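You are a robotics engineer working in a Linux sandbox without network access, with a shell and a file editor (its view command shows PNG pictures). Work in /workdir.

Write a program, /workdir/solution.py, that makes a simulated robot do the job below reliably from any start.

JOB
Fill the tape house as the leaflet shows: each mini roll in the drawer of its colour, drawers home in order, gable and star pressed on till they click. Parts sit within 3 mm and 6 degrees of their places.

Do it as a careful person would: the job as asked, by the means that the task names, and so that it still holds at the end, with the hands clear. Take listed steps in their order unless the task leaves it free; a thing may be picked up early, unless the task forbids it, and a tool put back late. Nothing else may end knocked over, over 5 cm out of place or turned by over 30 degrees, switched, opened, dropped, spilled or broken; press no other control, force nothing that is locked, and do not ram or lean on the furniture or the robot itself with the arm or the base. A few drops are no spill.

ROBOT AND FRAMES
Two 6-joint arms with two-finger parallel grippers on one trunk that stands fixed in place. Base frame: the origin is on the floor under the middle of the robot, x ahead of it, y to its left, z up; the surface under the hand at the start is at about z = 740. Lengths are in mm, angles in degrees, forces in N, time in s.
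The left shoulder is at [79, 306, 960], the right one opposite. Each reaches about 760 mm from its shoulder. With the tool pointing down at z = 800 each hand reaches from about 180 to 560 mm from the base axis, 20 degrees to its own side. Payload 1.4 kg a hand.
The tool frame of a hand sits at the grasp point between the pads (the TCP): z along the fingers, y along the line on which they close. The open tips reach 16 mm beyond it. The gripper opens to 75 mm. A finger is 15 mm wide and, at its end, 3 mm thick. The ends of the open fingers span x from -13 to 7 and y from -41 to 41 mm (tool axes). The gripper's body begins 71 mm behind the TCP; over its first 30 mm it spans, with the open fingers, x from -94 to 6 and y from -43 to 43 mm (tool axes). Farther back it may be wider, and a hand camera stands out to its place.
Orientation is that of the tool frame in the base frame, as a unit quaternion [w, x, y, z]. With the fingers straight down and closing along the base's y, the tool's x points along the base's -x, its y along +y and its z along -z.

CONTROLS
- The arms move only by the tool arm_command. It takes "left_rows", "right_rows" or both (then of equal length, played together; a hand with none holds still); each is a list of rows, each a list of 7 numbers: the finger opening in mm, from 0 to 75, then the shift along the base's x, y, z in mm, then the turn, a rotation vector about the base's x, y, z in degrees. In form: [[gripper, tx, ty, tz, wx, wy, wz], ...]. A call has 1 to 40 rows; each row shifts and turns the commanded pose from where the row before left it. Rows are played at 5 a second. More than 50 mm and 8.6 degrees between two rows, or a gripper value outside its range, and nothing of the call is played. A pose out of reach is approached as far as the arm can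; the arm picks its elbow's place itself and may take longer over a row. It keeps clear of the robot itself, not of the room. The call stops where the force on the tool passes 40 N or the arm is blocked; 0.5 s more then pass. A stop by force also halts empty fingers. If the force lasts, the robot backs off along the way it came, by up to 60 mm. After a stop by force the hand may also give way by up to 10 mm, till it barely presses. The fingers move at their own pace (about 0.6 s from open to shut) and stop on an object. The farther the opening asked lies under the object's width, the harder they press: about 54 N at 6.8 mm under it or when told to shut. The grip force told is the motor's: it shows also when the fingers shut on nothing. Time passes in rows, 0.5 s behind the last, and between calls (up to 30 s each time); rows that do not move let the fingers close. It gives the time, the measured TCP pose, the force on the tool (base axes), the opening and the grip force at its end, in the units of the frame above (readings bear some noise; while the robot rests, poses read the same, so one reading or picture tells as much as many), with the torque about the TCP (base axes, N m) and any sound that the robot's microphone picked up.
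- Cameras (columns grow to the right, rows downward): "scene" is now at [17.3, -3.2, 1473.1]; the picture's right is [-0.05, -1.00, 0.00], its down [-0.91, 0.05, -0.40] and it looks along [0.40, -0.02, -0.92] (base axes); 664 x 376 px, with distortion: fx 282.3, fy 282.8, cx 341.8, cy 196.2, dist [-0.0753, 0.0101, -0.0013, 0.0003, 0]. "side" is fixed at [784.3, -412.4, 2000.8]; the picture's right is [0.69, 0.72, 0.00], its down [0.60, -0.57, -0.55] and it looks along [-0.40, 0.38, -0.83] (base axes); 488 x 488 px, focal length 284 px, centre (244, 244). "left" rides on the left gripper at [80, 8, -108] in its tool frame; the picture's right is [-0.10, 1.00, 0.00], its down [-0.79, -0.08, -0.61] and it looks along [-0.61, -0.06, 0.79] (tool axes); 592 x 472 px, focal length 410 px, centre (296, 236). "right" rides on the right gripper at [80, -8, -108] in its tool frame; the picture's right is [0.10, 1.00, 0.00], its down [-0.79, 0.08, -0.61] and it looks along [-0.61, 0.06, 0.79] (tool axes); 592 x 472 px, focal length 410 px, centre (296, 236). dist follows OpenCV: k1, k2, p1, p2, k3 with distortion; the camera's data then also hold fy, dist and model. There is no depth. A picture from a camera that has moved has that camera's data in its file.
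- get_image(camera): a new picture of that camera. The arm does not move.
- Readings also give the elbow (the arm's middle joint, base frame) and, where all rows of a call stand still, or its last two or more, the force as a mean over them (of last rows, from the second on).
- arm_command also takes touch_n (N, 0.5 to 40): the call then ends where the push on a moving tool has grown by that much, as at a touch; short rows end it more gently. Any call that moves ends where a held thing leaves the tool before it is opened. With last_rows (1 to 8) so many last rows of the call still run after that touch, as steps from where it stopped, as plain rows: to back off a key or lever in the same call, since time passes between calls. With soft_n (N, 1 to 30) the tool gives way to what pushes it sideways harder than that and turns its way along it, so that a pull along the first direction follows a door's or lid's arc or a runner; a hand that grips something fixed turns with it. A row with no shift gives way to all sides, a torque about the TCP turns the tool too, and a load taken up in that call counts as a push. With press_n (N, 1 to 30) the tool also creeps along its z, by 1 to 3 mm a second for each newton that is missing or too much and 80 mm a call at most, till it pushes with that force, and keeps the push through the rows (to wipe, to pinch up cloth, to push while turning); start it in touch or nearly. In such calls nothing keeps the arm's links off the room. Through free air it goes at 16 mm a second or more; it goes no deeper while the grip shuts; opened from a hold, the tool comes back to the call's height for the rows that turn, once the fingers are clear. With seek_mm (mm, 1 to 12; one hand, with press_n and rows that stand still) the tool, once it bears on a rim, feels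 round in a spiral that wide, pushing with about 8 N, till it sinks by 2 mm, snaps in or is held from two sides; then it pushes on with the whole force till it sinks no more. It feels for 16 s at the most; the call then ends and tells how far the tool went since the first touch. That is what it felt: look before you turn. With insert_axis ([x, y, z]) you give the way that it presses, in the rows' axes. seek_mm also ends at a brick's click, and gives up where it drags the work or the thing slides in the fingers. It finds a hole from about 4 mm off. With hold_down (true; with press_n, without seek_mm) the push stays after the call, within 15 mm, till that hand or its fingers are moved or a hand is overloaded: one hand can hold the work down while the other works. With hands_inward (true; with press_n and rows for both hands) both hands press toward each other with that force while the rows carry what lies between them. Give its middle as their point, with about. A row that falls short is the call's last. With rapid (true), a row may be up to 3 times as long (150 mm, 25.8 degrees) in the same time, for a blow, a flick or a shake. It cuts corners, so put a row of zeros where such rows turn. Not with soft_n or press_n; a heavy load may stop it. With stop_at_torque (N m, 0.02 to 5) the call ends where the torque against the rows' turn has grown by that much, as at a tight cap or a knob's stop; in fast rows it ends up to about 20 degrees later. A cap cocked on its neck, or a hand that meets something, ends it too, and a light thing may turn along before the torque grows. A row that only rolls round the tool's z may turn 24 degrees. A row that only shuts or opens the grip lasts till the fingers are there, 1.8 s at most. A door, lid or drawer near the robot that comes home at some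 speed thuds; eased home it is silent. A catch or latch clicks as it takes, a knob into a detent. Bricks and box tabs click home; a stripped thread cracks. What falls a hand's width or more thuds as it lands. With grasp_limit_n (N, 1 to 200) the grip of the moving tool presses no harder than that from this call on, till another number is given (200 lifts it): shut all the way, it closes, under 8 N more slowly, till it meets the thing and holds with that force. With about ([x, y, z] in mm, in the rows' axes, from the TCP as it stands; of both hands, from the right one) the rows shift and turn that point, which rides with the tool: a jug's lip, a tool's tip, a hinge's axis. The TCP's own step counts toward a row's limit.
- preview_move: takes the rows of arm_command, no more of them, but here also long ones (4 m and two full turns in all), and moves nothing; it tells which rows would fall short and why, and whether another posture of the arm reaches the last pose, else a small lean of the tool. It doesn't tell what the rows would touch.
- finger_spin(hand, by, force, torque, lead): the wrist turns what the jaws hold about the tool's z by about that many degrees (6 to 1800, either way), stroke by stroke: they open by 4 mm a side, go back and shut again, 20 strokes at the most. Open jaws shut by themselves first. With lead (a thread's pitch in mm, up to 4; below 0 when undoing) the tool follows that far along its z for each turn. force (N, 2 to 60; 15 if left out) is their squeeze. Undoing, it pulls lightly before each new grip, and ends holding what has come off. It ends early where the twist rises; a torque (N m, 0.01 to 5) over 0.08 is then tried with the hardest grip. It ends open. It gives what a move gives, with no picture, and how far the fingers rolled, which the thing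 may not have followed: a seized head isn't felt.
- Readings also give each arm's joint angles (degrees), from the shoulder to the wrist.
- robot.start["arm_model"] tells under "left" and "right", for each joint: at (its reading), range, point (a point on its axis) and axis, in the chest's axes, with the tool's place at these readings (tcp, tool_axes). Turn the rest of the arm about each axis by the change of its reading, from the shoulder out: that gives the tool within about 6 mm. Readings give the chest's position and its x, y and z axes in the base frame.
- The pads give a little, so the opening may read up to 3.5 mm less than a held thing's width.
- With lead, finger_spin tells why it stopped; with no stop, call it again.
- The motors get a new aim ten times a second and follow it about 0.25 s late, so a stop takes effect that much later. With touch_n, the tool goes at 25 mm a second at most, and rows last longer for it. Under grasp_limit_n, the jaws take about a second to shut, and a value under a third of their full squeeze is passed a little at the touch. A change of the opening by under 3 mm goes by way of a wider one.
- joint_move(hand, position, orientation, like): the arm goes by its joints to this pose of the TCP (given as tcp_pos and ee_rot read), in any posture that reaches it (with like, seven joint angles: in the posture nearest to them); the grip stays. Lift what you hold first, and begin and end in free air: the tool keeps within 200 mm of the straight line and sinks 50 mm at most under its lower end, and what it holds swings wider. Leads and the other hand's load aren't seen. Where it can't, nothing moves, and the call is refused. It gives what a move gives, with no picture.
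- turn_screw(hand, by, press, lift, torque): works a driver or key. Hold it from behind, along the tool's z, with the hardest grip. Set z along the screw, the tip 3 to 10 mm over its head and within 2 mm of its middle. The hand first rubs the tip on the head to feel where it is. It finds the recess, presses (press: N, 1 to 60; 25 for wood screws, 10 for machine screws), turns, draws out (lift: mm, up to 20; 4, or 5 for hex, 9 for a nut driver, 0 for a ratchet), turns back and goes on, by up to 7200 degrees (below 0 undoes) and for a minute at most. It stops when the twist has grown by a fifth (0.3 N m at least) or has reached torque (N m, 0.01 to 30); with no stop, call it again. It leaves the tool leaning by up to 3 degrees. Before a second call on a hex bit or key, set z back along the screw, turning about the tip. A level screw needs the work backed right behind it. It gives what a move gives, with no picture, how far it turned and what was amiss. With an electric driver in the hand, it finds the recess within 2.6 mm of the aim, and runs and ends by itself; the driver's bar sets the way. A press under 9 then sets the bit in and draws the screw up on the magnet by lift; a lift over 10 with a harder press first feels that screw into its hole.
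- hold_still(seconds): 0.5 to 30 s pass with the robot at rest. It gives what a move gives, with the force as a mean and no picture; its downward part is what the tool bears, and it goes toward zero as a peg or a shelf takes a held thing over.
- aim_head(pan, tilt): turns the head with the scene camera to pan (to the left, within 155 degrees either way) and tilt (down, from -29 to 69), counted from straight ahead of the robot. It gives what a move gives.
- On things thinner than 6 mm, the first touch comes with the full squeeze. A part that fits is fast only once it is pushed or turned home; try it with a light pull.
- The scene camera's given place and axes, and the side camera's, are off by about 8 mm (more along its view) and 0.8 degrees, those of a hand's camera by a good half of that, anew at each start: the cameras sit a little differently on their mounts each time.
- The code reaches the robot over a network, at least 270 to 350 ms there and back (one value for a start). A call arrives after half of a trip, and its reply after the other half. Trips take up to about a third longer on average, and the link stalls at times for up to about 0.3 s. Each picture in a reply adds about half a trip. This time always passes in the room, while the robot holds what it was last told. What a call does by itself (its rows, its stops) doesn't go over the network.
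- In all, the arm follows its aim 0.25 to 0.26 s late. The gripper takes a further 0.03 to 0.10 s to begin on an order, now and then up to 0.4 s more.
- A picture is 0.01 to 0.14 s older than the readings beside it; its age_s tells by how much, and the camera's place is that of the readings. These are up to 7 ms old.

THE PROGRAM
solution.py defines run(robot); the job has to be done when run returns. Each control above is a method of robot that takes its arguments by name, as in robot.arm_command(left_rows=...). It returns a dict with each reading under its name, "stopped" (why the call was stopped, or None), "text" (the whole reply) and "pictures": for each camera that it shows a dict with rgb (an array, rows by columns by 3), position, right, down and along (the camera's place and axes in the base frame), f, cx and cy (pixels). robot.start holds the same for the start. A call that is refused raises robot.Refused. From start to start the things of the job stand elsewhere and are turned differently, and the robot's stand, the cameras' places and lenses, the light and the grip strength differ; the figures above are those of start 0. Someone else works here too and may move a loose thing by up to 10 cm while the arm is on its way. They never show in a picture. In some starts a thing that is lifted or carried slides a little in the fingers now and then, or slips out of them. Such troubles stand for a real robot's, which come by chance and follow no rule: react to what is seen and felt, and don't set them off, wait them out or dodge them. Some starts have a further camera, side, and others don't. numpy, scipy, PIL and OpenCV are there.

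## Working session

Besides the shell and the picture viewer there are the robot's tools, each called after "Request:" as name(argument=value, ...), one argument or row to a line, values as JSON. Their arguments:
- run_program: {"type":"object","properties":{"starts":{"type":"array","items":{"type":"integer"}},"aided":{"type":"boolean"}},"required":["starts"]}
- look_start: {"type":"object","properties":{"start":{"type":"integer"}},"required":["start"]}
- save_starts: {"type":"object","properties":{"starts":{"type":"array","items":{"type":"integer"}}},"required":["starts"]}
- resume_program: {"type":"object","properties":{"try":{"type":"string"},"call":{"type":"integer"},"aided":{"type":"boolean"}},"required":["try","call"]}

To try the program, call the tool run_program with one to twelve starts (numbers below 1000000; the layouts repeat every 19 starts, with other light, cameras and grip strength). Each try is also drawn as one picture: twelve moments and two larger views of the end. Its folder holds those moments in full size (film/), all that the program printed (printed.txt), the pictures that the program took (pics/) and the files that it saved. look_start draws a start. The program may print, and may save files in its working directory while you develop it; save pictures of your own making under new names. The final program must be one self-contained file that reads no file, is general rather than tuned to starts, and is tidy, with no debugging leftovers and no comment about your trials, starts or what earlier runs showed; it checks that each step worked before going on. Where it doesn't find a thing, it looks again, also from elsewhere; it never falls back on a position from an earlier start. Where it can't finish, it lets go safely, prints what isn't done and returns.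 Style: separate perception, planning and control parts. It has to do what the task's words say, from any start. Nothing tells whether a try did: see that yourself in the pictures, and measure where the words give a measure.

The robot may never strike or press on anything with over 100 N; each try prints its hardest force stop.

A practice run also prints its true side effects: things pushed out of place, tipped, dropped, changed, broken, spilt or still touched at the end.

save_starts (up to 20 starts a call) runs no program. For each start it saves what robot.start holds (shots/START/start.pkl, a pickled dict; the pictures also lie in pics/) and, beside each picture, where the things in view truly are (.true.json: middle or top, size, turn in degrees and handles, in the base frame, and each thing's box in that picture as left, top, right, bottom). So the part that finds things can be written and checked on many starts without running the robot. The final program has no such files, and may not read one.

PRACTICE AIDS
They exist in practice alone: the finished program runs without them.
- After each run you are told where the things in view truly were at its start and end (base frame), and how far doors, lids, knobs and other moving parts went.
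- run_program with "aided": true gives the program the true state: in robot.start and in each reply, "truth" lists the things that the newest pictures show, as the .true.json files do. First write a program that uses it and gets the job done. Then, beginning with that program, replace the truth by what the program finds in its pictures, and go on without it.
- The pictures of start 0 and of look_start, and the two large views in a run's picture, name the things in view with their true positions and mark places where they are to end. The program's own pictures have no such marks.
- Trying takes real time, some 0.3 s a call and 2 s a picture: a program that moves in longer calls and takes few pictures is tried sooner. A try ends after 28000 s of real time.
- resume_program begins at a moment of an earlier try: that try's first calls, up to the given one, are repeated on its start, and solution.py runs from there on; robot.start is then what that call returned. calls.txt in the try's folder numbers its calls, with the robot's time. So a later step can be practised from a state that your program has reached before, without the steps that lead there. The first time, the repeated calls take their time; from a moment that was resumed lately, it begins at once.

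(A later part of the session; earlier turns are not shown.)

```bash
cd /workdir/dev; cat r1.py; for s in 76 77 80 81 83 84 87 88 92 93 94; do echo == $s; python3 r1.py ../runs/026_start$s; done 2>&1 | cut -c1-220
```

```text
# r1.py run: true offsets of drawers in the house and rolls in drawers over time
from m2 import *
import sys,re
def series(run):
    L=logs(run);out=[]
    for k,(n,kw,d) in enumerate(L):
        T=d.get('truth')
        if not T or n!='get_image': continue
        T=T if isinstance(T,list) else sum(T.values(),[])
        H=[t for t in T if t['name']=='plywood house']
        if not H: continue
        P=lambda t:upright(*t['centre'][:2],t['centre'][2],t['yaw']+90.)
        h=P(H[0])@shift(-41.7,0,-47);row={}
        for t in T:
            if t['name'] in('little drawer','mini roll'):
                p=(inverse(h)@P(t))[:3,3]
                for i,c in enumerate(COLOURS):
                    o=p-CUBBIES[c][:3,3]-((-6,0,13.5) if t['name'][0]=='l' else (0,0,12))
                    if abs(o[1])<8 and abs(o[2])<5 and abs(o[0])<25: row[t['name'][0],i]=o[:2]
        out.append((k,H[0]['centre'][:2],H[0]['yaw'],row))
    return out
if __name__=='__main__':
    run=sys.argv[1];S=series(run);ev={}
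    for l in open(run+'/notes.txt'):
        m=re.match(r'\[(\d+) \d+\] (stow|slide|run|push_home|mount|inspect|!!)(.{0,14})',l)
        if m: ev.setdefault(int(m[1]),[]).append((m[2]+m[3]).strip())
    marks=sorted(ev)+[10**6]
    for a,b in zip(marks,marks[1:]):
        s=[x for x in S if a<x[0]<=b]
        if not s: continue
        r={}
        for x in s[-2:]: r.update(x[3])
        print(a,ev[a][-1][:18].ljust(18),s[-1][1],s[-1][2],'D',*['%.0f'%r['l',i][0] if ('l',i) in r else '.' for i in range(8)],'R',*['%.0f,%.0f'%tuple(r['m',i]-r.get(('l',i),0)) if ('m',i) in r else '.' for i in range(8)])
== 76
40 stow red           [416.0, -197.0] -172.0 D . . . . . . . . R . . . . . . . .
55 slide house Move(r [477.0, -23.0] -92.0 D . . . . . . . . R . . . . . . . .
81 slide house Move(l [476.0, 14.0] -92.0 D . . . . . . . . R . . . . . . . .
165 run                [482.0, 16.0] -95.0 D -21 . . . . . . . R 3,-0 . . . . . . .
202 push_home right ho [484.0, 16.0] -95.0 D -1 . . . . . . . R 1,-0 . . . . . . .
209 stow white         [484.0, 16.0] -95.0 D -1 . . . . . . . R . . . . . . . .
255 run                [484.0, 16.0] -95.0 D -1 -18 . . . . . . R . 3,2 . . . . . .
272 push_home right ho [487.0, 17.0] -96.0 D -1 -2 . . . . . . R . 1,2 . . . . . .
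279 slide house Move(l [478.0, 22.0] -91.0 D -1 -1 . . . . . . R . 1,2 . . . . . .
321 run                [479.0, 22.0] -91.0 D -1 -2 -22 . . . . . R . 1,2 1,0 . . . . .
338 push_home right ho [480.0, 22.0] -91.0 D -2 -2 -1 . . . . . R . 1,2 -0,0 . . . . .
345 stow yellow        [480.0, 22.0] -91.0 D -2 -2 -1 . . . . . R . 1,2 . . . . . .
369 run                [480.0, 22.0] -91.0 D -2 -1 -1 -20 . . . . R . -0,2 -0,0 1,1 . . . .
384 push_home left hou [481.0, 22.0] -90.0 D -1 -2 -2 -2 . . . . R . 1,1 . . . . . .
391 stow blue          [481.0, 22.0] -90.0 D -1 -2 -2 -2 . . . . R . 1,1 0,0 . . . . .
446 run                [483.0, 21.0] -91.0 D -1 -2 -2 -2 . . . . R . 1,1 -0,0 . -21,1 . . .
459 push_home left hou [484.0, 21.0] -92.0 D -1 -2 -2 -1 -1 . . . R . 1,1 1,0 . 2,0 . . .
466 stow orange        [484.0, 21.0] -92.0 D -1 -2 -2 -1 -1 . . . R . 1,1 1,0 . 2,0 . . .
504 run                [484.0, 21.0] -92.0 D -0 -1 -1 -1 -0 -25 . . R . -0,1 -0,0 . 2,0 2,1 . .
519 push_home left hou [485.0, 21.0] -92.0 D -1 -2 -2 -2 -1 -2 . . R . -0,1 -0,0 . 2,0 -0,0 . .
526 stow purple        [485.0, 21.0] -92.0 D -1 -2 -2 -2 -1 -2 . . R . -0,1 . . 2,0 -0,0 . .
574 run                [485.0, 21.0] -92.0 D -1 -2 -2 -2 -1 -2 . . R . -0,1 . . 2,0 -0,0 -25,-1 .
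587 push_home left hou [485.0, 21.0] -92.0 D -1 -2 -2 -2 -1 -2 -2 . R -0,0 -0,1 -0,0 . 2,0 -0,0 -0,0 .
594 stow pink          [485.0, 21.0] -92.0 D -1 -2 -2 -2 -1 -2 -2 . R -0,0 -0,1 -0,0 . 2,0 -0,0 -0,0 .
654 run                [485.0, 21.0] -92.0 D -1 -2 -1 -1 -1 -1 -1 -25 R -0,0 1,1 -0,0 . 2,0 -1,0 -0,0 2,1
667 push_home right ho [486.0, 21.0] -91.0 D -1 -1 -1 -1 0 -1 -1 -1 R 1,0 1,1 -0,0 -0,0 2,1 -0,0 0,-1 -23,2
674 slide gable's rest [486.0, 21.0] -91.0 D -1 -1 -1 -1 0 -1 -1 -1 R . 1,1 -0,0 -0,0 2,1 -0,0 0,-1 -0,2
693 run                [486.0, 21.0] -91.0 D -1 -1 -1 -1 0 -1 -1 -1 R . 1,1 . -0,0 2,1 -0,0 0,-1 -0,2
715 slide gable's rest [486.0, 21.0] -91.0 D -1 -1 -1 -2 0 -1 -1 -1 R . 1,1 . 1,0 2,1 -0,0 0,-1 -0,2
725 slide gable's rest [486.0, 21.0] -91.0 D -1 -1 -1 -2 0 -1 -1 -1 R . 1,1 . 1,0 2,1 -0,0 0,-1 -0,2
733 mount star gable   [486.0, 21.0] -91.0 D -1 -1 -1 -2 0 -1 -1 -1 R . 1,1 . . 2,1 -0,0 0,-1 -0,2
743 run                [486.0, 21.0] -91.0 D -1 -1 -1 -2 0 -1 -1 -1 R . 1,1 . . 2,1 -0,0 0,-1 -0,2
762 inspect            [486.0, 21.0] -91.0 D -1 -1 -1 -2 0 -1 -1 -1 R . 1,1 . . 2,1 -0,0 0,-1 -0,2
== 77
46 slide green drawer [538.0, -48.0] -90.0 D . . . . . . . . R . . . . . . . .
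70 slide orange drawe [538.0, -48.0] -90.0 D . . . . . . . . R . . . . . . . .
100 stow red           [538.0, -48.0] -90.0 D . . . . . . . . R . . . . . . . .
145 slide house Move(r [484.0, 13.0] -91.0 D . . . . . . . . R . . . . . . . .
230 run                [484.0, 13.0] -91.0 D -21 . . . . . . . R 1,1 . . . . . . .
245 push_home right ho [485.0, 13.0] -91.0 D -0 . . . . . . . R -0,0 . . . . . . .
252 stow white         [485.0, 13.0] -91.0 D -0 . . . . . . . R -0,0 . . . . . . .
299 run                [486.0, 13.0] -91.0 D -1 -18 . . . . . . R -0,0 1,0 . . . . . .
316 push_home left hou [487.0, 13.0] -92.0 D -1 -1 . . . . . . R -0,0 -1,1 . . . . . .
323 stow green         [487.0, 13.0] -92.0 D -1 -1 . . . . . . R -0,0 -1,1 . . . . . .
351 run                [487.0, 13.0] -92.0 D -1 -1 -21 . . . . . R 1,0 -0,1 2,-1 . . . . .
368 push_home right ho [489.0, 13.0] -91.0 D -1 -1 -1 . . . . . R -0,0 -0,1 0,-1 . . . . .
375 stow yellow        [489.0, 13.0] -91.0 D -1 -1 -1 . . . . . R -0,0 -0,1 0,-1 . . . . .
399 run                [489.0, 13.0] -91.0 D -1 -1 -1 -20 . . . . R 1,0 -0,1 0,-1 1,0 . . . .
414 push_home left hou [490.0, 13.0] -91.0 D -2 -1 -1 -1 . . . . R 1,0 -0,1 0,-1 1,-1 . . . .
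421 stow blue          [490.0, 13.0] -91.0 D -2 -1 -1 -1 . . . . R 1,0 -0,1 0,-1 1,-1 . . . .
459 run                [490.0, 13.0] -91.0 D -1 -1 -1 -1 -24 . . . R 1,0 -0,1 0,-1 1,-1 1,2 . . .
472 push_home left hou [491.0, 13.0] -92.0 D -1 -1 -1 -1 -1 . . . R -0,1 -1,0 0,-1 1,-1 -0,2 . . .
479 stow orange        [491.0, 13.0] -92.0 D -1 -1 -1 -1 -1 . . . R -0,1 -1,0 0,-1 1,-1 -0,2 . . .
521 run                [492.0, 13.0] -92.0 D -1 -2 -1 -1 -1 -25 . . R -0,0 -0,0 0,-1 1,-1 -0,2 1,-1 . .
536 push_home left hou [492.0, 13.0] -92.0 D -1 -1 -1 -1 -0 -1 . . R 1,0 -1,0 0,-1 1,-1 -1,2 -1,-1 . .
543 stow purple        [492.0, 13.0] -92.0 D -1 -1 -1 -1 -0 -1 . . R 1,0 -1,0 0,-1 1,-1 -1,2 -1,-1 . .
619 run                [492.0, 13.0] -92.0 D -1 -1 -1 -1 -0 -1 -25 . R 1,0 -0,0 0,-1 1,-1 -1,2 -1,-1 -0,2 .
636 push_home left hou [493.0, 13.0] -92.0 D -2 -2 -2 -2 -1 -2 -2 . R 1,0 -0,0 0,-1 1,-1 -1,2 -1,-1 -0,1 .
643 stow pink          [493.0, 13.0] -92.0 D -2 -2 -2 -2 -1 -2 -2 . R 1,0 -0,0 0,-1 1,-1 -1,2 -1,-1 -0,1 .
667 run                [493.0, 13.0] -92.0 D -1 -2 -1 -1 -1 -1 -1 -25 R -0,0 -0,0 0,-1 1,-1 -1,2 -1,-1 -1,1 .
684 push_home right ho [495.0, 13.0] -91.0 D -2 -1 -1 -1 -1 -1 -1 -1 R -0,0 -1,0 0,-1 1,-1 -1,2 -1,-1 -1,1 .
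691 slide gable's rest [495.0, 13.0] -91.0 D -2 -1 -1 -1 -1 -1 -1 -1 R -0,0 -1,0 0,-1 1,-1 -1,2 -1,-1 -1,1 .
712 run                [495.0, 13.0] -91.0 D -2 -2 -1 -1 -1 -1 -1 -1 R -0,0 -0,0 0,-1 1,-1 -1,2 -1,-1 -1,1 .
737 slide gable's rest [495.0, 13.0] -91.0 D -2 -2 -1 -1 -2 -1 -1 -1 R -0,0 -0,0 0,-1 1,-1 -0,2 -1,0 -1,1 .
750 mount star gable   [495.0, 13.0] -91.0 D -2 -2 -1 -1 -2 -1 -1 -1 R -0,0 -0,0 0,-1 1,-1 -0,2 -1,0 -1,1 .
758 run                [495.0, 13.0] -91.0 D -2 -2 -1 -1 -2 -1 -1 -1 R -0,0 -0,0 0,-1 1,-1 -0,2 -1,0 -1,1 .
780 inspect            [495.0, 13.0] -91.0 D -2 -2 -2 -1 -2 -1 -1 -1 R -0,0 -0,0 1,-1 1,-1 -0,2 -1,0 -1,1 .
== 80
26 slide house Move(l [605.0, -71.0] 78.0 D . . . . . . . . R . . . . . . . .
72 slide house Move(r [479.0, -26.0] -45.0 D . . . . . . . . R . . . . . . . .
109 slide house Move(l [483.0, 6.0] -90.0 D . . . . . . . . R . . . . . . . .
162 run                [484.0, 6.0] -91.0 D -22 . . . . . . . R 1,-1 . . . . . . .
175 push_home left hou [487.0, 5.0] -92.0 D -1 . . . . . . . R 0,-1 . . . . . . .
182 stow white         [487.0, 5.0] -92.0 D -1 . . . . . . . R 0,-1 . . . . . . .
234 run                [487.0, 5.0] -92.0 D -1 -20 . . . . . . R 0,-1 2,1 . . . . . .
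247 push_home left hou [488.0, 5.0] -92.0 D -0 -1 . . . . . . R 1,-1 -0,1 . . . . . .
254 stow green         [488.0, 5.0] -92.0 D -0 -1 . . . . . . R 1,-1 . . . . . . .
298 run                [489.0, 5.0] -92.0 D -1 -2 -21 . . . . . R 1,-1 -0,1 1,-1 . . . . .
311 push_home left hou [489.0, 5.0] -92.0 D -1 -1 -1 . . . . . R 1,-2 . -1,-1 . . . . .
318 stow yellow        [489.0, 5.0] -92.0 D -1 -1 -1 . . . . . R 1,-2 . -1,-1 . . . . .
343 run                [490.0, 5.0] -92.0 D -2 -2 -2 -22 . . . . R 1,-2 -0,1 0,-1 1,2 . . . .
358 push_home left hou [490.0, 5.0] -92.0 D -2 -2 -2 -1 . . . . R 1,-2 . 0,-1 -0,1 . . . .
365 stow blue          [490.0, 5.0] -92.0 D -2 -2 -2 -1 . . . . R 1,-2 . 0,-1 -0,1 . . . .
391 run                [490.0, 5.0] -92.0 D -2 -2 -2 -1 . . . . R 1,-2 . 0,-1 -0,1 -23,-1 . . .
410 push_home right ho [490.0, 5.0] -92.0 D -1 -1 -1 -1 -1 . . . R 1,-2 . -1,-1 -0,1 . . . .
417 stow orange        [490.0, 5.0] -92.0 D -1 -1 -1 -1 -1 . . . R 1,-2 . -1,-1 -0,1 . . . .
464 run                [490.0, 5.0] -92.0 D -1 -1 -1 -1 -0 -25 . . R 1,-2 . -1,-1 -0,1 1,0 1,0 . .
479 push_home left hou [492.0, 5.0] -92.0 D -0 -1 -2 -2 -0 -1 . . R 1,-2 -0,1 0,-1 -0,1 . -1,1 . .
486 stow purple        [492.0, 5.0] -92.0 D -0 -1 -2 -2 -0 -1 . . R 1,-2 . 0,-1 -0,1 . -1,1 . .
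543 run                [492.0, 5.0] -92.0 D -0 -1 -2 -2 -0 -1 -25 . R 1,-2 . 0,-1 -0,1 1,0 -1,1 2,-1 .
556 push_home left hou [492.0, 5.0] -92.0 D -0 -1 -2 -2 -0 -1 -1 . R 1,-2 . 0,-1 -0,1 . -1,1 -1,-1 .
563 stow pink          [492.0, 5.0] -92.0 D -0 -1 -2 -2 -0 -1 -1 . R 1,-2 . 0,-1 -0,1 . -1,1 . .
609 run                [492.0, 5.0] -92.0 D -0 -1 -1 -2 -0 -1 -1 -24 R 1,-2 . -1,-1 -0,1 . -1,1 -1,-1 1,0
624 push_home left hou [493.0, 5.0] -92.0 D -1 -2 -2 -2 -1 -2 -2 -2 R 1,-2 1,1 -1,-1 -0,1 . -0,0 . -1,-1
631 slide gable's rest [493.0, 5.0] -92.0 D -1 -2 -2 -2 -1 -2 -2 -2 R 1,-2 . -1,-1 -0,1 . -0,0 . -1,-1
653 run                [493.0, 5.0] -92.0 D -1 -2 -2 -2 -1 -2 -2 -2 R 1,-2 . -1,-1 -0,1 . -0,0 . .
696 slide gable's rest [493.0, 5.0] -92.0 D -1 -2 -2 -2 -1 -2 -2 -2 R 1,-2 . -1,-1 -0,1 . -0,1 . .
705 slide gable's rest [493.0, 5.0] -92.0 D -1 -2 -2 -2 -1 -2 -2 -2 R 1,-2 . -1,-1 -0,1 . -0,1 . .
713 mount star gable   [493.0, 5.0] -92.0 D -1 -2 -2 -2 -1 -2 -2 -2 R 1,-2 . -1,-1 -0,1 . -0,1 . .
721 run                [493.0, 5.0] -92.0 D -1 -2 -2 -2 -1 -2 -2 -2 R 1,-2 . -1,-1 -0,1 . -0,0 . .
743 inspect            [493.0, 5.0] -92.0 D -1 -2 -2 -2 -1 -2 -2 -2 R 1,-2 . -1,-1 -0,1 . -0,0 . .
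== 81
54 slide red drawer M [551.0, -44.0] -84.0 D . . . . . . . . R . . . . . . . .
84 stow red           [551.0, -44.0] -84.0 D . . . . . . . . R . . . . . . . .
126 slide house Move(l [485.0, 11.0] -90.0 D . . . . . . . . R . . . . . . . .
208 run                [487.0, 11.0] -90.0 D -19 . . . . . . . R 1,-1 . . . . . . .
223 push_home left hou [489.0, 11.0] -91.0 D -1 . . . . . . . R 1,-1 . . . . . . .
230 stow white         [489.0, 11.0] -91.0 D -1 . . . . . . . R 1,-1 . . . . . . .
274 run                [489.0, 11.0] -91.0 D -1 -19 . . . . . . R 1,-1 1,0 . . . . . .
289 push_home left hou [490.0, 11.0] -92.0 D -1 -2 . . . . . . R 0,-1 -0,0 . . . . . .
296 stow green         [490.0, 11.0] -92.0 D -1 -2 . . . . . . R 0,-1 -0,0 . . . . . .
339 run                [490.0, 11.0] -92.0 D -1 -2 -21 . . . . . R 1,-1 -0,0 1,1 . . . . .
354 push_home right ho [492.0, 11.0] -91.0 D -1 -1 -2 . . . . . R 0,-1 -0,0 -0,1 . . . . .
361 stow yellow        [492.0, 11.0] -91.0 D -1 -1 -2 . . . . . R 0,-1 -0,0 -0,1 . . . . .
405 run                [492.0, 11.0] -91.0 D -1 -1 -1 -20 . . . . R 0,-1 -0,0 -1,2 1,0 . . . .
422 push_home right ho [493.0, 12.0] -91.0 D -2 -1 -1 -1 . . . . R 1,-1 -0,0 -1,1 -0,0 . . . .
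429 stow blue          [493.0, 12.0] -91.0 D -2 -1 -1 -1 . . . . R 1,-1 -0,0 -1,1 -0,0 . . . .
469 run                [493.0, 12.0] -91.0 D -2 -1 -1 -1 -25 . . . R 1,-1 -0,0 -1,1 -0,0 2,-1 . . .
488 push_home right ho [494.0, 12.0] -91.0 D -2 -2 -2 -1 -2 . . . R 1,-1 -0,0 -0,1 -0,0 1,-1 . . .
495 stow orange        [494.0, 12.0] -91.0 D -2 -2 -2 -1 -2 . . . R 1,-1 -0,0 -0,1 -0,0 1,-1 . . .
543 run                [494.0, 12.0] -91.0 D -2 -1 -1 -1 -1 . . . R 1,-1 -0,0 -1,1 -0,0 0,-1 . . .
558 push_home right ho [494.0, 12.0] -91.0 D -1 -1 -1 -1 -1 -1 . . R 1,-1 -0,0 -1,2 -0,0 0,-1 -0,0 . .
565 stow purple        [494.0, 12.0] -91.0 D -1 -1 -1 -1 -1 -1 . . R 1,-1 -0,0 -1,2 -0,0 0,-1 -0,0 . .
611 run                [494.0, 12.0] -91.0 D -1 -1 -1 -1 -1 -1 . . R 1,-1 -0,0 -1,2 -0,0 0,-1 -0,0 -23,2 .
624 push_home right ho [495.0, 12.0] -91.0 D -2 -1 -1 -1 -1 -1 -1 . R 1,-1 0,-1 -0,2 -0,0 0,-1 -0,0 -0,2 .
631 stow pink          [495.0, 12.0] -91.0 D -2 -1 -1 -1 -1 -1 -1 . R 1,-1 0,-1 -0,2 -0,0 0,-1 -0,0 -0,2 .
667 run                [496.0, 12.0] -91.0 D -2 -2 -1 -1 -2 -2 -1 . R 0,-1 0,-1 -1,2 -0,0 -0,0 -0,0 -0,2 .
682 push_home right ho [496.0, 12.0] -90.0 D -1 -1 -2 -2 -1 -1 -2 -2 R 1,-1 0,-1 0,2 0,0 0,0 -1,0 0,2 .
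689 slide gable's rest [496.0, 12.0] -90.0 D -1 -1 -2 -2 -1 -1 -2 -2 R 1,-1 0,-1 0,2 0,0 0,0 -1,0 0,2 .
712 run                [496.0, 12.0] -90.0 D -1 -1 -2 -2 -1 -1 -2 -2 R 1,-1 0,-1 0,2 0,0 0,0 -1,0 0,2 .
746 slide gable's rest [496.0, 12.0] -90.0 D -1 -1 -2 -2 -1 -1 -2 -2 R 1,-1 0,-1 0,2 0,0 0,0 -1,0 0,2 .
757 slide gable's rest [496.0, 12.0] -90.0 D -1 -1 -2 -2 -1 -1 -2 -2 R 1,-1 0,-1 0,2 0,0 0,0 -1,0 0,2 .
765 mount star gable   [496.0, 12.0] -90.0 D -1 -1 -2 -2 -1 -1 -2 -2 R 1,-1 0,-1 0,2 0,0 0,0 -1,0 0,2 .
777 run                [496.0, 12.0] -90.0 D -1 -1 -2 -2 -1 -1 -2 -2 R 1,-1 0,-1 0,2 0,0 0,0 -1,0 0,2 .
808 inspect            [496.0, 12.0] -90.0 D -1 -1 -2 -2 -1 -1 -2 -2 R 1,-1 0,-1 0,2 0,0 0,0 -1,0 0,2 .
== 83
20 stow red           [533.0, -153.0] -84.0 D . . . . . . . . R . . . . . . . .
34 slide house Move(r [487.0, 17.0] -91.0 D . . . . . . . . R . . . . . . . .
113 run                [489.0, 17.0] -92.0 D -21 . . . . . . . R 0,-1 . . . . . . .
126 push_home left hou [492.0, 17.0] -93.0 D -2 . . . . . . . R -0,0 . . . . . . .
133 stow white         [492.0, 17.0] -93.0 D -2 . . . . . . . R -0,0 . . . . . . .
175 run                [492.0, 17.0] -93.0 D -2 -20 . . . . . . R -0,0 1,0 . . . . . .
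190 push_home left hou [494.0, 16.0] -93.0 D -1 -1 . . . . . . R 0,-1 0,-1 . . . . . .
197 stow green         [494.0, 16.0] -93.0 D -1 -1 . . . . . . R 0,-1 0,-1 . . . . . .
223 run                [494.0, 16.0] -93.0 D -1 -1 -19 . . . . . R 0,-1 0,-1 3,-1 . . . . .
240 push_home right ho [496.0, 16.0] -93.0 D -2 -1 -0 . . . . . R 0,-1 -0,0 1,0 . . . . .
247 stow yellow        [496.0, 16.0] -93.0 D -2 -1 -0 . . . . . R 0,-1 -0,0 1,0 . . . . .
< truncated lines 183-240 >
343 run                [485.0, 19.0] -91.0 D -2 -1 -1 -20 . . . . R 0,-2 1,1 2,-1 2,0 . . . .
360 push_home left hou [485.0, 19.0] -91.0 D -1 -1 -1 -1 . . . . R -1,-1 1,1 2,-1 0,-1 . . . .
367 stow blue          [485.0, 19.0] -91.0 D -1 -1 -1 -1 . . . . R -1,-1 1,1 2,-1 0,-1 . . . .
415 run                [486.0, 19.0] -91.0 D -1 -1 -1 -2 -24 . . . R -1,-1 1,1 2,-1 0,-1 2,1 . . .
432 push_home left hou [489.0, 18.0] -93.0 D -2 -1 -1 -0 -2 . . . R -1,-2 1,1 2,-2 -1,-1 2,1 . . .
439 stow orange        [489.0, 18.0] -93.0 D -2 -1 -1 -0 -2 . . . R -1,-2 1,1 2,-2 -1,-1 2,1 . . .
486 run                [489.0, 18.0] -93.0 D -2 -1 -1 -0 -1 -24 . . R -1,-2 1,1 2,-2 -1,-1 1,1 0,-2 . .
503 push_home right ho [490.0, 18.0] -93.0 D -3 -2 -2 -1 -2 -2 . . R 0,-2 1,1 3,-2 -1,0 1,1 -2,-1 . .
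510 stow purple        [490.0, 18.0] -93.0 D -3 -2 -2 -1 -2 -2 . . R 0,-2 1,1 3,-2 -1,0 1,1 -2,-1 . .
553 run                [490.0, 19.0] -93.0 D -2 -2 -1 -1 -2 -2 -24 . R -1,-2 2,1 2,-2 -1,0 1,1 -2,-1 1,0 .
570 push_home left hou [491.0, 18.0] -92.0 D -1 -2 -2 -2 -0 -2 -2 . R -1,-2 1,1 2,-2 -1,0 1,1 -2,-2 -0,0 .
577 stow pink          [491.0, 18.0] -92.0 D -1 -2 -2 -2 -0 -2 -2 . R -1,-2 1,1 2,-2 -1,0 1,1 -2,-2 -0,0 .
605 run                [493.0, 19.0] -91.0 D -2 -2 -2 -2 -1 -1 -2 -24 R 0,-2 2,1 2,-1 -1,0 1,1 -2,-1 -0,0 .
624 push_home right ho [494.0, 19.0] -91.0 D -2 -2 -2 -2 -1 -1 -1 -1 R -1,-2 1,1 2,-1 -0,0 1,1 -2,-1 -1,0 .
631 slide gable's rest [494.0, 19.0] -91.0 D -2 -2 -2 -2 -1 -1 -1 -1 R -1,-2 1,1 2,-1 -0,0 1,1 -2,-1 -1,0 .
652 run                [494.0, 19.0] -91.0 D -2 -2 -2 -2 -1 -1 -1 -1 R -1,-2 2,1 2,-1 -0,0 1,1 -2,-1 -1,0 .
671 slide gable's rest [494.0, 19.0] -91.0 D -2 -2 -2 -2 -1 -1 -1 -1 R -1,-2 2,1 2,-1 -0,0 1,1 -2,-1 -1,0 .
682 slide gable's rest [494.0, 19.0] -91.0 D -2 -2 -2 -2 -1 -1 -1 -1 R -1,-2 2,1 2,-1 -0,0 1,1 -2,-1 -1,0 .
692 mount star gable   [494.0, 19.0] -91.0 D -2 -2 -2 -2 -1 -1 -1 -1 R -1,-2 2,1 2,-1 -0,0 1,1 -2,-1 -1,0 .
700 run                [494.0, 19.0] -91.0 D -2 -2 -2 -2 -1 -1 -1 -1 R -1,-2 1,1 2,-1 -0,0 1,1 -2,-1 -1,0 .
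725 inspect            [494.0, 19.0] -91.0 D -2 -2 -2 -2 -1 -1 -1 -1 R -1,-2 1,1 2,-1 -0,0 1,1 -2,-1 -1,0 .
== 88
34 slide pink drawer  [553.0, -28.0] -89.0 D . . . . . . . . R . . . . . . . .
62 stow red           [553.0, -28.0] -89.0 D . . . . . . . . R . . . . . . . .
93 slide house Move(r [479.0, 12.0] -92.0 D . . . . . . . . R . . . . . . . .
175 run                [479.0, 13.0] -92.0 D -20 . . . . . . . R 3,-2 . . . . . . .
192 push_home left hou [481.0, 12.0] -93.0 D -1 . . . . . . . R 1,-4 . . . . . . .
199 stow white         [481.0, 12.0] -93.0 D -1 . . . . . . . R 1,-4 . . . . . . .
245 run                [481.0, 12.0] -93.0 D -1 -20 . . . . . . R 2,-4 1,0 . . . . . .
258 push_home left hou [484.0, 12.0] -94.0 D -2 -1 . . . . . . R 2,-2 -0,1 . . . . . .
265 slide house Move(l [478.0, 15.0] -91.0 D -1 -1 . . . . . . R 1,-3 -0,1 . . . . . .
314 run                [478.0, 15.0] -91.0 D -1 -1 -18 . . . . . R 2,-3 -0,1 2,-1 . . . . .
331 push_home left hou [479.0, 15.0] -91.0 D -2 -2 -1 . . . . . R 2,-3 -0,1 1,-1 . . . . .
338 stow yellow        [479.0, 15.0] -91.0 D -2 -2 -1 . . . . . R 2,-3 -0,1 1,-1 . . . . .
382 run                [479.0, 15.0] -91.0 D -1 -1 -1 -21 . . . . R 1,-3 -1,1 1,-1 2,-1 . . . .
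397 push_home left hou [480.0, 15.0] -91.0 D -2 -2 -1 -0 . . . . R 1,-3 -0,1 1,-1 -0,0 . . . .
404 stow blue          [480.0, 15.0] -91.0 D -2 -2 -1 -0 . . . . R 1,-3 -0,1 1,-1 -0,0 . . . .
448 run                [480.0, 15.0] -91.0 D -1 -1 -1 -0 -24 . . . R 1,-3 -1,1 2,-1 -0,0 -0,2 . . .
461 push_home left hou [482.0, 15.0] -91.0 D -2 -2 -2 -2 -1 . . . R 2,-4 -0,1 2,-1 -0,0 -1,1 . . .
468 stow orange        [482.0, 15.0] -91.0 D -2 -2 -2 -2 -1 . . . R 2,-4 -0,1 2,-1 -0,0 -1,1 . . .
489 run                [482.0, 15.0] -91.0 D -1 -2 -1 -2 -1 . . . R 1,-4 -0,1 1,-1 1,0 -1,1 . . .
508 push_home left hou [482.0, 15.0] -91.0 D -1 -1 -1 -1 0 -1 . . R 2,-4 -0,1 1,-1 -0,0 -1,1 -1,1 . .
515 stow purple        [482.0, 15.0] -91.0 D -1 -1 -1 -1 0 -1 . . R 2,-4 -0,1 1,-1 -0,0 . -1,1 . .
578 run                [482.0, 15.0] -92.0 D -2 -2 -1 -1 -1 -2 -25 . R 2,-3 -1,1 1,-1 1,-1 -1,1 -1,1 2,1 .
593 push_home left hou [483.0, 15.0] -91.0 D -2 -2 -2 -2 -1 -1 -1 . R 2,-4 -0,1 2,-1 0,-1 . -1,1 -0,1 .
600 stow pink          [483.0, 15.0] -91.0 D -2 -2 -2 -2 -1 -1 -1 . R 2,-4 -0,1 2,-1 0,-1 . -1,1 -0,1 .
644 run                [483.0, 15.0] -91.0 D -1 -2 -1 -2 -1 -1 -1 . R 1,-4 -0,1 1,-1 0,-1 . -1,1 -0,1 .
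659 push_home left hou [483.0, 15.0] -91.0 D -1 -1 -1 -1 -1 -1 -1 -1 R 1,-4 -1,1 1,-1 0,-1 . -1,1 1,1 -0,1
666 slide gable's rest [483.0, 15.0] -91.0 D -1 -1 -1 -1 -1 -1 -1 -1 R 1,-4 -1,1 1,-1 0,-1 . -1,1 1,1 -0,1
684 run                [483.0, 15.0] -91.0 D -1 -1 -1 -1 -1 -1 -1 -1 R 1,-4 -1,1 1,-1 0,-1 . -1,1 1,1 -0,1
697 slide gable's rest [483.0, 15.0] -91.0 D -1 -1 -1 -1 -1 -1 -1 -1 R 1,-4 -1,1 1,-1 0,-1 . -1,1 1,1 -1,1
709 slide gable's rest [483.0, 15.0] -91.0 D -1 -1 -1 -1 -1 -1 -1 -1 R 1,-4 -1,1 1,-1 0,-1 . -1,1 1,1 -1,1
721 mount star gable   [483.0, 15.0] -91.0 D -1 -1 -1 -1 -1 -1 -1 -1 R 1,-4 -1,1 1,-1 0,-1 . -1,1 1,1 -1,1
731 run                [483.0, 15.0] -91.0 D -1 -1 -1 -1 -1 -1 -1 -1 R 1,-4 -1,1 1,-1 0,-1 . -1,1 1,1 -1,1
750 inspect            [483.0, 15.0] -91.0 D -1 -1 -1 -1 -1 -1 -1 -1 R 1,-4 -1,1 1,-1 0,-1 . -1,1 1,1 -0,1
== 92
58 stow red           [533.0, 36.0] -90.0 D . . . . . . . . R . . . . . . . .
72 slide house Move(l [509.0, 24.0] -90.0 D . . . . . . . . R . . . . . . . .
162 run                [510.0, 24.0] -90.0 D -20 . . . . . . . R 0,0 . . . . . . .
175 push_home left hou [513.0, 24.0] -91.0 D 0 . . . . . . . R -1,-1 . . . . . . .
182 stow white         [513.0, 24.0] -91.0 D 0 . . . . . . . R -1,-1 . . . . . . .
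217 run                [513.0, 24.0] -91.0 D 0 -20 . . . . . . R -1,-1 3,-1 . . . . . .
234 push_home left hou [515.0, 24.0] -92.0 D -1 -0 . . . . . . R -1,-1 1,-1 . . . . . .
241 stow green         [515.0, 24.0] -92.0 D -1 -0 . . . . . . R -1,-1 1,-1 . . . . . .
267 run                [515.0, 24.0] -92.0 D -1 -0 -20 . . . . . R -1,-1 1,-1 1,1 . . . . .
282 push_home right ho [517.0, 24.0] -91.0 D -1 -1 -1 . . . . . R -1,0 1,-1 -1,1 . . . . .
289 slide house Move(l [510.0, 23.0] -90.0 D -1 -2 -1 . . . . . R -1,0 2,-1 -1,1 . . . . .
341 run                [510.0, 23.0] -90.0 D -1 -2 -1 -20 . . . . R -1,0 2,-1 0,1 1,-1 . . . .
356 push_home left hou [513.0, 23.0] -89.0 D -1 -2 -1 -2 . . . . R -1,-1 2,-0 -1,2 -1,-1 . . . .
363 stow blue          [513.0, 23.0] -89.0 D -1 -2 -1 -2 . . . . R -1,-1 2,-0 -1,2 -1,-1 . . . .
427 run                [513.0, 23.0] -89.0 D -0 -2 -1 -2 . . . . R -1,-1 2,-0 -1,2 -1,-1 . . . .
440 push_home left hou [515.0, 22.0] -90.0 D -2 -3 -2 -2 -2 . . . R -1,-1 2,0 0,2 -2,-1 -2,2 . . .
447 stow orange        [515.0, 22.0] -90.0 D -2 -3 -2 -2 -2 . . . R -1,-1 2,0 0,2 -2,-1 -2,2 . . .
510 run                [515.0, 22.0] -90.0 D -2 -2 -2 -2 -2 . . . R 0,-1 1,0 0,2 -1,0 -2,2 -25,-1 . .
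523 push_home left hou [516.0, 23.0] -90.0 D -2 -2 -2 -2 -1 -2 . . R 0,-1 1,-1 0,1 -2,-1 -2,2 0,-1 . .
530 stow purple        [516.0, 23.0] -90.0 D -2 -2 -2 -2 -1 -2 . . R 0,-1 1,-1 0,1 -2,-1 -2,2 0,-1 . .
572 run                [516.0, 22.0] -90.0 D -2 -2 -2 -2 -1 -2 . . R 0,-1 1,-1 0,1 -2,-1 -2,2 0,-1 -23,1 .
591 push_home left hou [517.0, 22.0] -90.0 D -2 -2 -1 -1 -1 -1 -1 . R 0,-1 1,0 -1,2 -2,-1 -2,2 -1,-1 1,0 .
598 stow pink          [517.0, 22.0] -90.0 D -2 -2 -1 -1 -1 -1 -1 . R 0,-1 1,0 -1,2 -2,-1 -2,2 -1,-1 1,0 .
640 run                [517.0, 22.0] -90.0 D -2 -2 -1 -1 -1 -1 -1 . R 0,-1 2,0 -1,2 -2,-1 -2,2 -1,0 1,0 .
655 push_home left hou [519.0, 22.0] -89.0 D -1 -2 -2 -2 -1 -1 -2 -2 R -1,-0 2,-0 0,2 -2,-0 -2,1 -1,-1 2,-0 .
662 slide gable's rest [519.0, 22.0] -89.0 D -1 -2 -2 -2 -1 -1 -2 -2 R -1,-0 2,-0 0,2 -2,-0 -2,1 -1,-1 2,-0 .
677 slide house Move(l [472.0, 98.0] -90.0 D -2 -2 -2 -2 -2 -2 -1 -1 R -1,-1 1,-1 0,2 -1,-1 -2,2 0,0 1,0 .
697 run                [472.0, 98.0] -90.0 D -2 -2 -2 -2 -2 -2 -1 -1 R -1,-1 1,0 0,2 -1,-1 -2,1 0,0 1,0 .
764 run                [472.0, 98.0] -90.0 D -2 -2 -2 -2 -2 -2 -1 -1 R -1,-1 1,0 0,2 -1,-1 -2,1 0,0 1,0 .
== 93
34 slide house Move(l [470.0, 71.0] -90.0 D . . . . . . . . R . . . . . . . .
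87 slide gable's rest [470.0, 71.0] -90.0 D . . . . . . . . R . . . . . . . .
98 slide purple drawe [470.0, 71.0] -90.0 D . . . . . . . . R . . . . . . . .
120 stow red           [470.0, 71.0] -90.0 D . . . . . . . . R . . . . . . . .
134 slide house Move(l [488.0, 45.0] -89.0 D . . . . . . . . R . . . . . . . .
188 stow red           [488.0, 45.0] -89.0 D . . . . . . . . R . . . . . . . .
230 run                [488.0, 45.0] -89.0 D -21 . . . . . . . R 1,-2 . . . . . . .
249 push_home right ho [490.0, 45.0] -90.0 D -2 . . . . . . . R 0,-1 . . . . . . .
256 stow white         [490.0, 45.0] -90.0 D -2 . . . . . . . R 0,-1 . . . . . . .
305 run                [490.0, 45.0] -90.0 D -2 -21 . . . . . . R 0,-1 0,1 . . . . . .
320 push_home left hou [492.0, 45.0] -90.0 D -1 -1 . . . . . . R -1,-1 -2,1 . . . . . .
327 stow green         [492.0, 45.0] -90.0 D -1 -1 . . . . . . R -1,-1 -2,1 . . . . . .
355 run                [492.0, 45.0] -90.0 D -1 -1 -23 . . . . . R -1,-1 -2,1 1,1 . . . . .
370 push_home right ho [494.0, 45.0] -89.0 D -0 -0 -1 . . . . . R -1,-1 -2,1 0,2 . . . . .
377 stow yellow        [494.0, 45.0] -89.0 D -0 -0 -1 . . . . . R -1,-1 -2,1 0,2 . . . . .
403 run                [495.0, 45.0] -89.0 D -1 -1 -1 -22 . . . . R -1,-0 -2,2 -1,1 2,2 . . . .
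422 push_home left hou [496.0, 44.0] -89.0 D -2 -1 -1 -1 . . . . R -0,-1 -2,2 -1,1 1,2 . . . .
429 stow blue          [496.0, 44.0] -89.0 D -2 -1 -1 -1 . . . . R -0,-1 -2,2 -1,1 1,2 . . . .
471 run                [498.0, 44.0] -90.0 D -2 -2 -2 -2 . . . . R 0,-1 -1,1 0,1 1,2 -24,-1 . . .
484 push_home left hou [500.0, 43.0] -91.0 D -1 -1 -1 -1 -1 . . . R -1,-1 -2,1 -0,1 1,2 -0,0 . . .
491 stow orange        [500.0, 43.0] -91.0 D -1 -1 -1 -1 -1 . . . R -1,-1 -2,1 -0,1 1,2 -0,0 . . .
520 run                [501.0, 43.0] -91.0 D -2 -2 -2 -2 -1 . . . R 0,-1 -1,1 -0,1 1,2 -0,0 . . .
535 push_home left hou [502.0, 43.0] -91.0 D -2 -2 -2 -2 -1 -1 . . R 0,-1 -1,1 -0,2 1,2 -0,0 -1,1 . .
542 stow purple        [502.0, 43.0] -91.0 D -2 -2 -2 -2 -1 -1 . . R 0,-1 -1,1 -0,2 1,2 -0,0 -1,1 . .
559 !! the purple ro   [502.0, 43.0] -91.0 D -2 -2 -2 -2 -1 -1 . . R 0,-1 -1,1 -0,2 1,2 -0,0 -1,1 . .
561 stow purple        [502.0, 43.0] -91.0 D -2 -2 -2 -2 -1 -1 . . R 0,-1 -1,1 -0,2 1,2 -0,0 -1,1 . .
600 run                [502.0, 43.0] -91.0 D -2 -2 -2 -2 -1 -1 . . R 0,-1 -1,1 -0,2 1,2 0,-1 -1,1 -24,-2 .
615 push_home left hou [503.0, 43.0] -91.0 D -2 -2 -2 -2 -1 -1 -1 . R 0,-1 -1,1 -0,1 1,1 -0,0 -1,1 0,-2 .
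622 stow pink          [503.0, 43.0] -91.0 D -2 -2 -2 -2 -1 -1 -1 . R 0,-1 -1,1 -0,1 1,1 -0,0 -1,1 0,-2 .
658 run                [503.0, 43.0] -91.0 D -2 -2 -2 -2 -1 -1 -1 -24 R 0,-1 -1,1 -0,1 1,1 -0,0 -1,1 0,-2 .
675 push_home left hou [503.0, 43.0] -91.0 D -2 -1 -1 -1 -1 -1 -1 -0 R 0,-1 -2,1 -0,1 1,1 -0,0 -1,0 1,-2 .
682 slide gable's rest [503.0, 43.0] -91.0 D -2 -1 -1 -1 -1 -1 -1 -0 R 0,-1 -2,1 -0,1 1,1 -0,0 -1,0 1,-2 .
702 run                [503.0, 43.0] -91.0 D -2 -1 -1 -1 -1 -1 -1 -0 R 0,-1 -2,1 -0,1 1,2 -0,0 -1,1 1,-2 .
730 slide gable's rest [503.0, 43.0] -91.0 D -2 -1 -1 -1 -1 -1 -1 -1 R 0,-1 -2,1 -0,1 1,2 -0,0 -1,1 1,-2 .
742 slide gable's rest [503.0, 43.0] -91.0 D -2 -1 -1 -1 -1 -1 -1 -1 R 0,-1 -2,1 -0,1 1,2 -0,0 -1,1 1,-2 .
754 mount star gable   [503.0, 43.0] -91.0 D -2 -1 -1 -1 -1 -1 -1 -1 R 0,-1 -2,1 -0,1 1,2 -0,0 -1,1 1,-2 .
764 run                [503.0, 43.0] -91.0 D -2 -1 -1 -1 -1 -1 -1 -1 R 0,-1 -2,1 -0,1 1,2 -0,0 -1,1 1,-2 .
783 inspect            [503.0, 43.0] -91.0 D -2 -1 -1 -1 -1 -1 -1 -1 R 0,-1 -2,1 -1,2 1,1 0,-1 -1,0 0,-2 .
== 94
20 stow red           [546.0, -79.0] -68.0 D . . . . . . . . R . . . . . . . .
36 slide house Move(l [494.0, 25.0] -90.0 D . . . . . . . . R . . . . . . . .
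119 run                [496.0, 25.0] -90.0 D -21 . . . . . . . R 3,-2 . . . . . . .
134 push_home left hou [498.0, 25.0] -91.0 D -1 . . . . . . . R 2,-2 . . . . . . .
141 stow white         [498.0, 25.0] -91.0 D -1 . . . . . . . R 2,-2 . . . . . . .
186 run                [498.0, 25.0] -91.0 D -1 -19 . . . . . . R 2,-2 1,0 . . . . . .
205 push_home right ho [498.0, 25.0] -91.0 D -1 -1 . . . . . . R 2,-2 -2,1 . . . . . .
212 stow green         [498.0, 25.0] -91.0 D -1 -1 . . . . . . R 2,-2 -2,1 . . . . . .
250 run                [498.0, 25.0] -91.0 D -1 -1 -19 . . . . . R 2,-2 -2,1 1,1 . . . . .
265 push_home right ho [498.0, 25.0] -91.0 D -1 -1 -1 . . . . . R 2,-2 -1,1 -0,1 . . . . .
272 stow yellow        [498.0, 25.0] -91.0 D -1 -1 -1 . . . . . R 2,-2 -1,1 -0,1 . . . . .
300 run                [499.0, 25.0] -91.0 D -1 -1 -1 -24 . . . . R 2,-2 -2,1 -0,1 2,2 . . . .
317 push_home left hou [500.0, 25.0] -90.0 D -1 -1 -1 -2 . . . . R 2,-2 -2,0 -1,1 1,2 . . . .
324 stow blue          [500.0, 25.0] -90.0 D -1 -1 -1 -2 . . . . R 2,-2 -2,0 -1,1 1,2 . . . .
368 run                [501.0, 25.0] -90.0 D -1 -2 -2 -3 . . . . R 2,-2 -2,0 0,1 1,2 -25,1 . . .
385 push_home left hou [503.0, 24.0] -92.0 D -1 -1 -1 -1 -1 . . . R 2,-2 -2,1 -0,1 1,2 -0,1 . . .
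392 stow orange        [503.0, 24.0] -92.0 D -1 -1 -1 -1 -1 . . . R 2,-2 -2,1 -0,1 1,2 -0,1 . . .
457 run                [504.0, 24.0] -92.0 D -1 -2 -2 -1 -1 -25 . . R 2,-3 -1,1 -0,1 -0,2 -0,1 1,-3 . .
472 push_home left hou [504.0, 24.0] -92.0 D -0 -1 -1 -1 -0 -1 . . R 2,-3 -2,1 -0,1 -0,2 -0,1 -1,-2 . .
479 stow purple        [504.0, 24.0] -92.0 D -0 -1 -1 -1 -0 -1 . . R 2,-3 -2,1 -0,1 -0,2 -0,1 -1,-2 . .
521 run                [505.0, 24.0] -92.0 D -1 -2 -2 -2 -1 -2 . . R 2,-3 -2,1 -0,1 -0,2 -0,1 -1,-2 -24,0 .
538 push_home left hou [505.0, 24.0] -92.0 D -1 -2 -2 -2 -1 -2 -2 . R 2,-3 -2,1 -0,1 1,2 -0,1 -1,-2 1,1 .
545 stow pink          [505.0, 24.0] -92.0 D -1 -2 -2 -2 -1 -2 -2 . R 2,-3 -2,1 -0,1 1,2 -0,1 -1,-2 1,1 .
583 run                [505.0, 24.0] -92.0 D -1 -2 -2 -1 -1 -2 -1 -24 R 2,-3 -2,1 -0,1 -0,2 -0,1 -1,-2 -0,1 .
602 push_home left hou [505.0, 24.0] -92.0 D -1 -2 -1 -1 -1 -1 -1 0 R 2,-3 -1,1 -0,1 1,2 -0,1 -1,-2 -0,1 .
609 slide gable's rest [505.0, 24.0] -92.0 D -1 -2 -1 -1 -1 -1 -1 0 R 2,-3 -1,1 -0,1 1,2 -0,1 -1,-2 -0,1 .
629 run                [505.0, 24.0] -92.0 D -1 -2 -1 -1 -1 -1 -1 -1 R 2,-3 -1,1 -0,1 1,2 -0,1 -1,-2 -0,1 .
651 slide gable's rest [505.0, 24.0] -92.0 D -1 -2 -1 -1 -1 -2 -1 -1 R 2,-3 -1,1 -0,1 -0,2 -0,1 0,-2 -0,1 .
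663 slide gable's rest [505.0, 24.0] -92.0 D -1 -2 -1 -1 -1 -2 -1 -1 R 2,-3 -1,1 -0,1 -0,2 -0,1 0,-2 -0,1 .
675 mount star gable   [505.0, 24.0] -92.0 D -1 -2 -1 -1 -1 -2 -1 -1 R 2,-3 -1,1 -0,1 -0,2 -0,1 0,-2 -0,1 .
683 run                [505.0, 24.0] -92.0 D -1 -2 -1 -1 -1 -2 -1 -1 R 2,-3 -1,1 -0,1 -0,2 -0,1 0,-2 -0,1 .
696 inspect            [505.0, 24.0] -92.0 D -1 -2 -1 -1 -1 -2 -1 -1 R 2,-3 -1,1 -0,1 -0,2 -0,1 0,-2 -0,1 .
```

```bash
cd /workdir/runs; for s in 76 77 80 81 83 84 86 87 88 92 93 94; do echo == $s; grep '!!' 026_start$s/notes.txt | cut -c1-150 | head -14; done
```

```text
== 76
== 77
== 80
== 81
== 83
[609 1080] !! there is no way to put the gable's rest back
[609 1080] !! there is no way to put the gable's rest back
[609 1080] !! there is no way to put the gable's rest back
[609 1080] !! there is no way to put the gable's rest back
[609 1080] !! there is no way to put the gable's rest back
== 84
[307 574] !! the green drawer has moved
[564 1025] !! the house does not show where it should
[568 1036] !! there is no way to move the house aside
[568 1036] !! there is no way to move the house aside
[568 1036] !! there is no way to move the house aside
[568 1036] !! there is no way to move the house aside
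== 86
[94 182] !! the left arm stopped: out of reach
[99 192] !! the house does not show where it should
[100 195] !! there is no way to bring the house within reach
[101 197] !! there is no way to bring the house within reach
[102 199] !! there is no way to bring the house within reach
== 87
== 88
== 92
[762 1314] !! the gable does not click home
[770 1330] !! the left arm stopped: out of reach
[772 1332] !! the right arm stopped: out of reach
[774 1334] !! the right arm stopped: out of reach
[776 1336] !! the right arm stopped: out of reach
[777 1337] !! the right arm stopped: out of reach
[778 1339] !! the left arm stopped: out of reach
[780 1341] !! the left arm stopped: out of reach
[781 1343] !! the right arm stopped: out of reach
== 93
[188 343] !! the red drawer has moved
[559 1023] !! the purple roll does not show where it should
== 94
```

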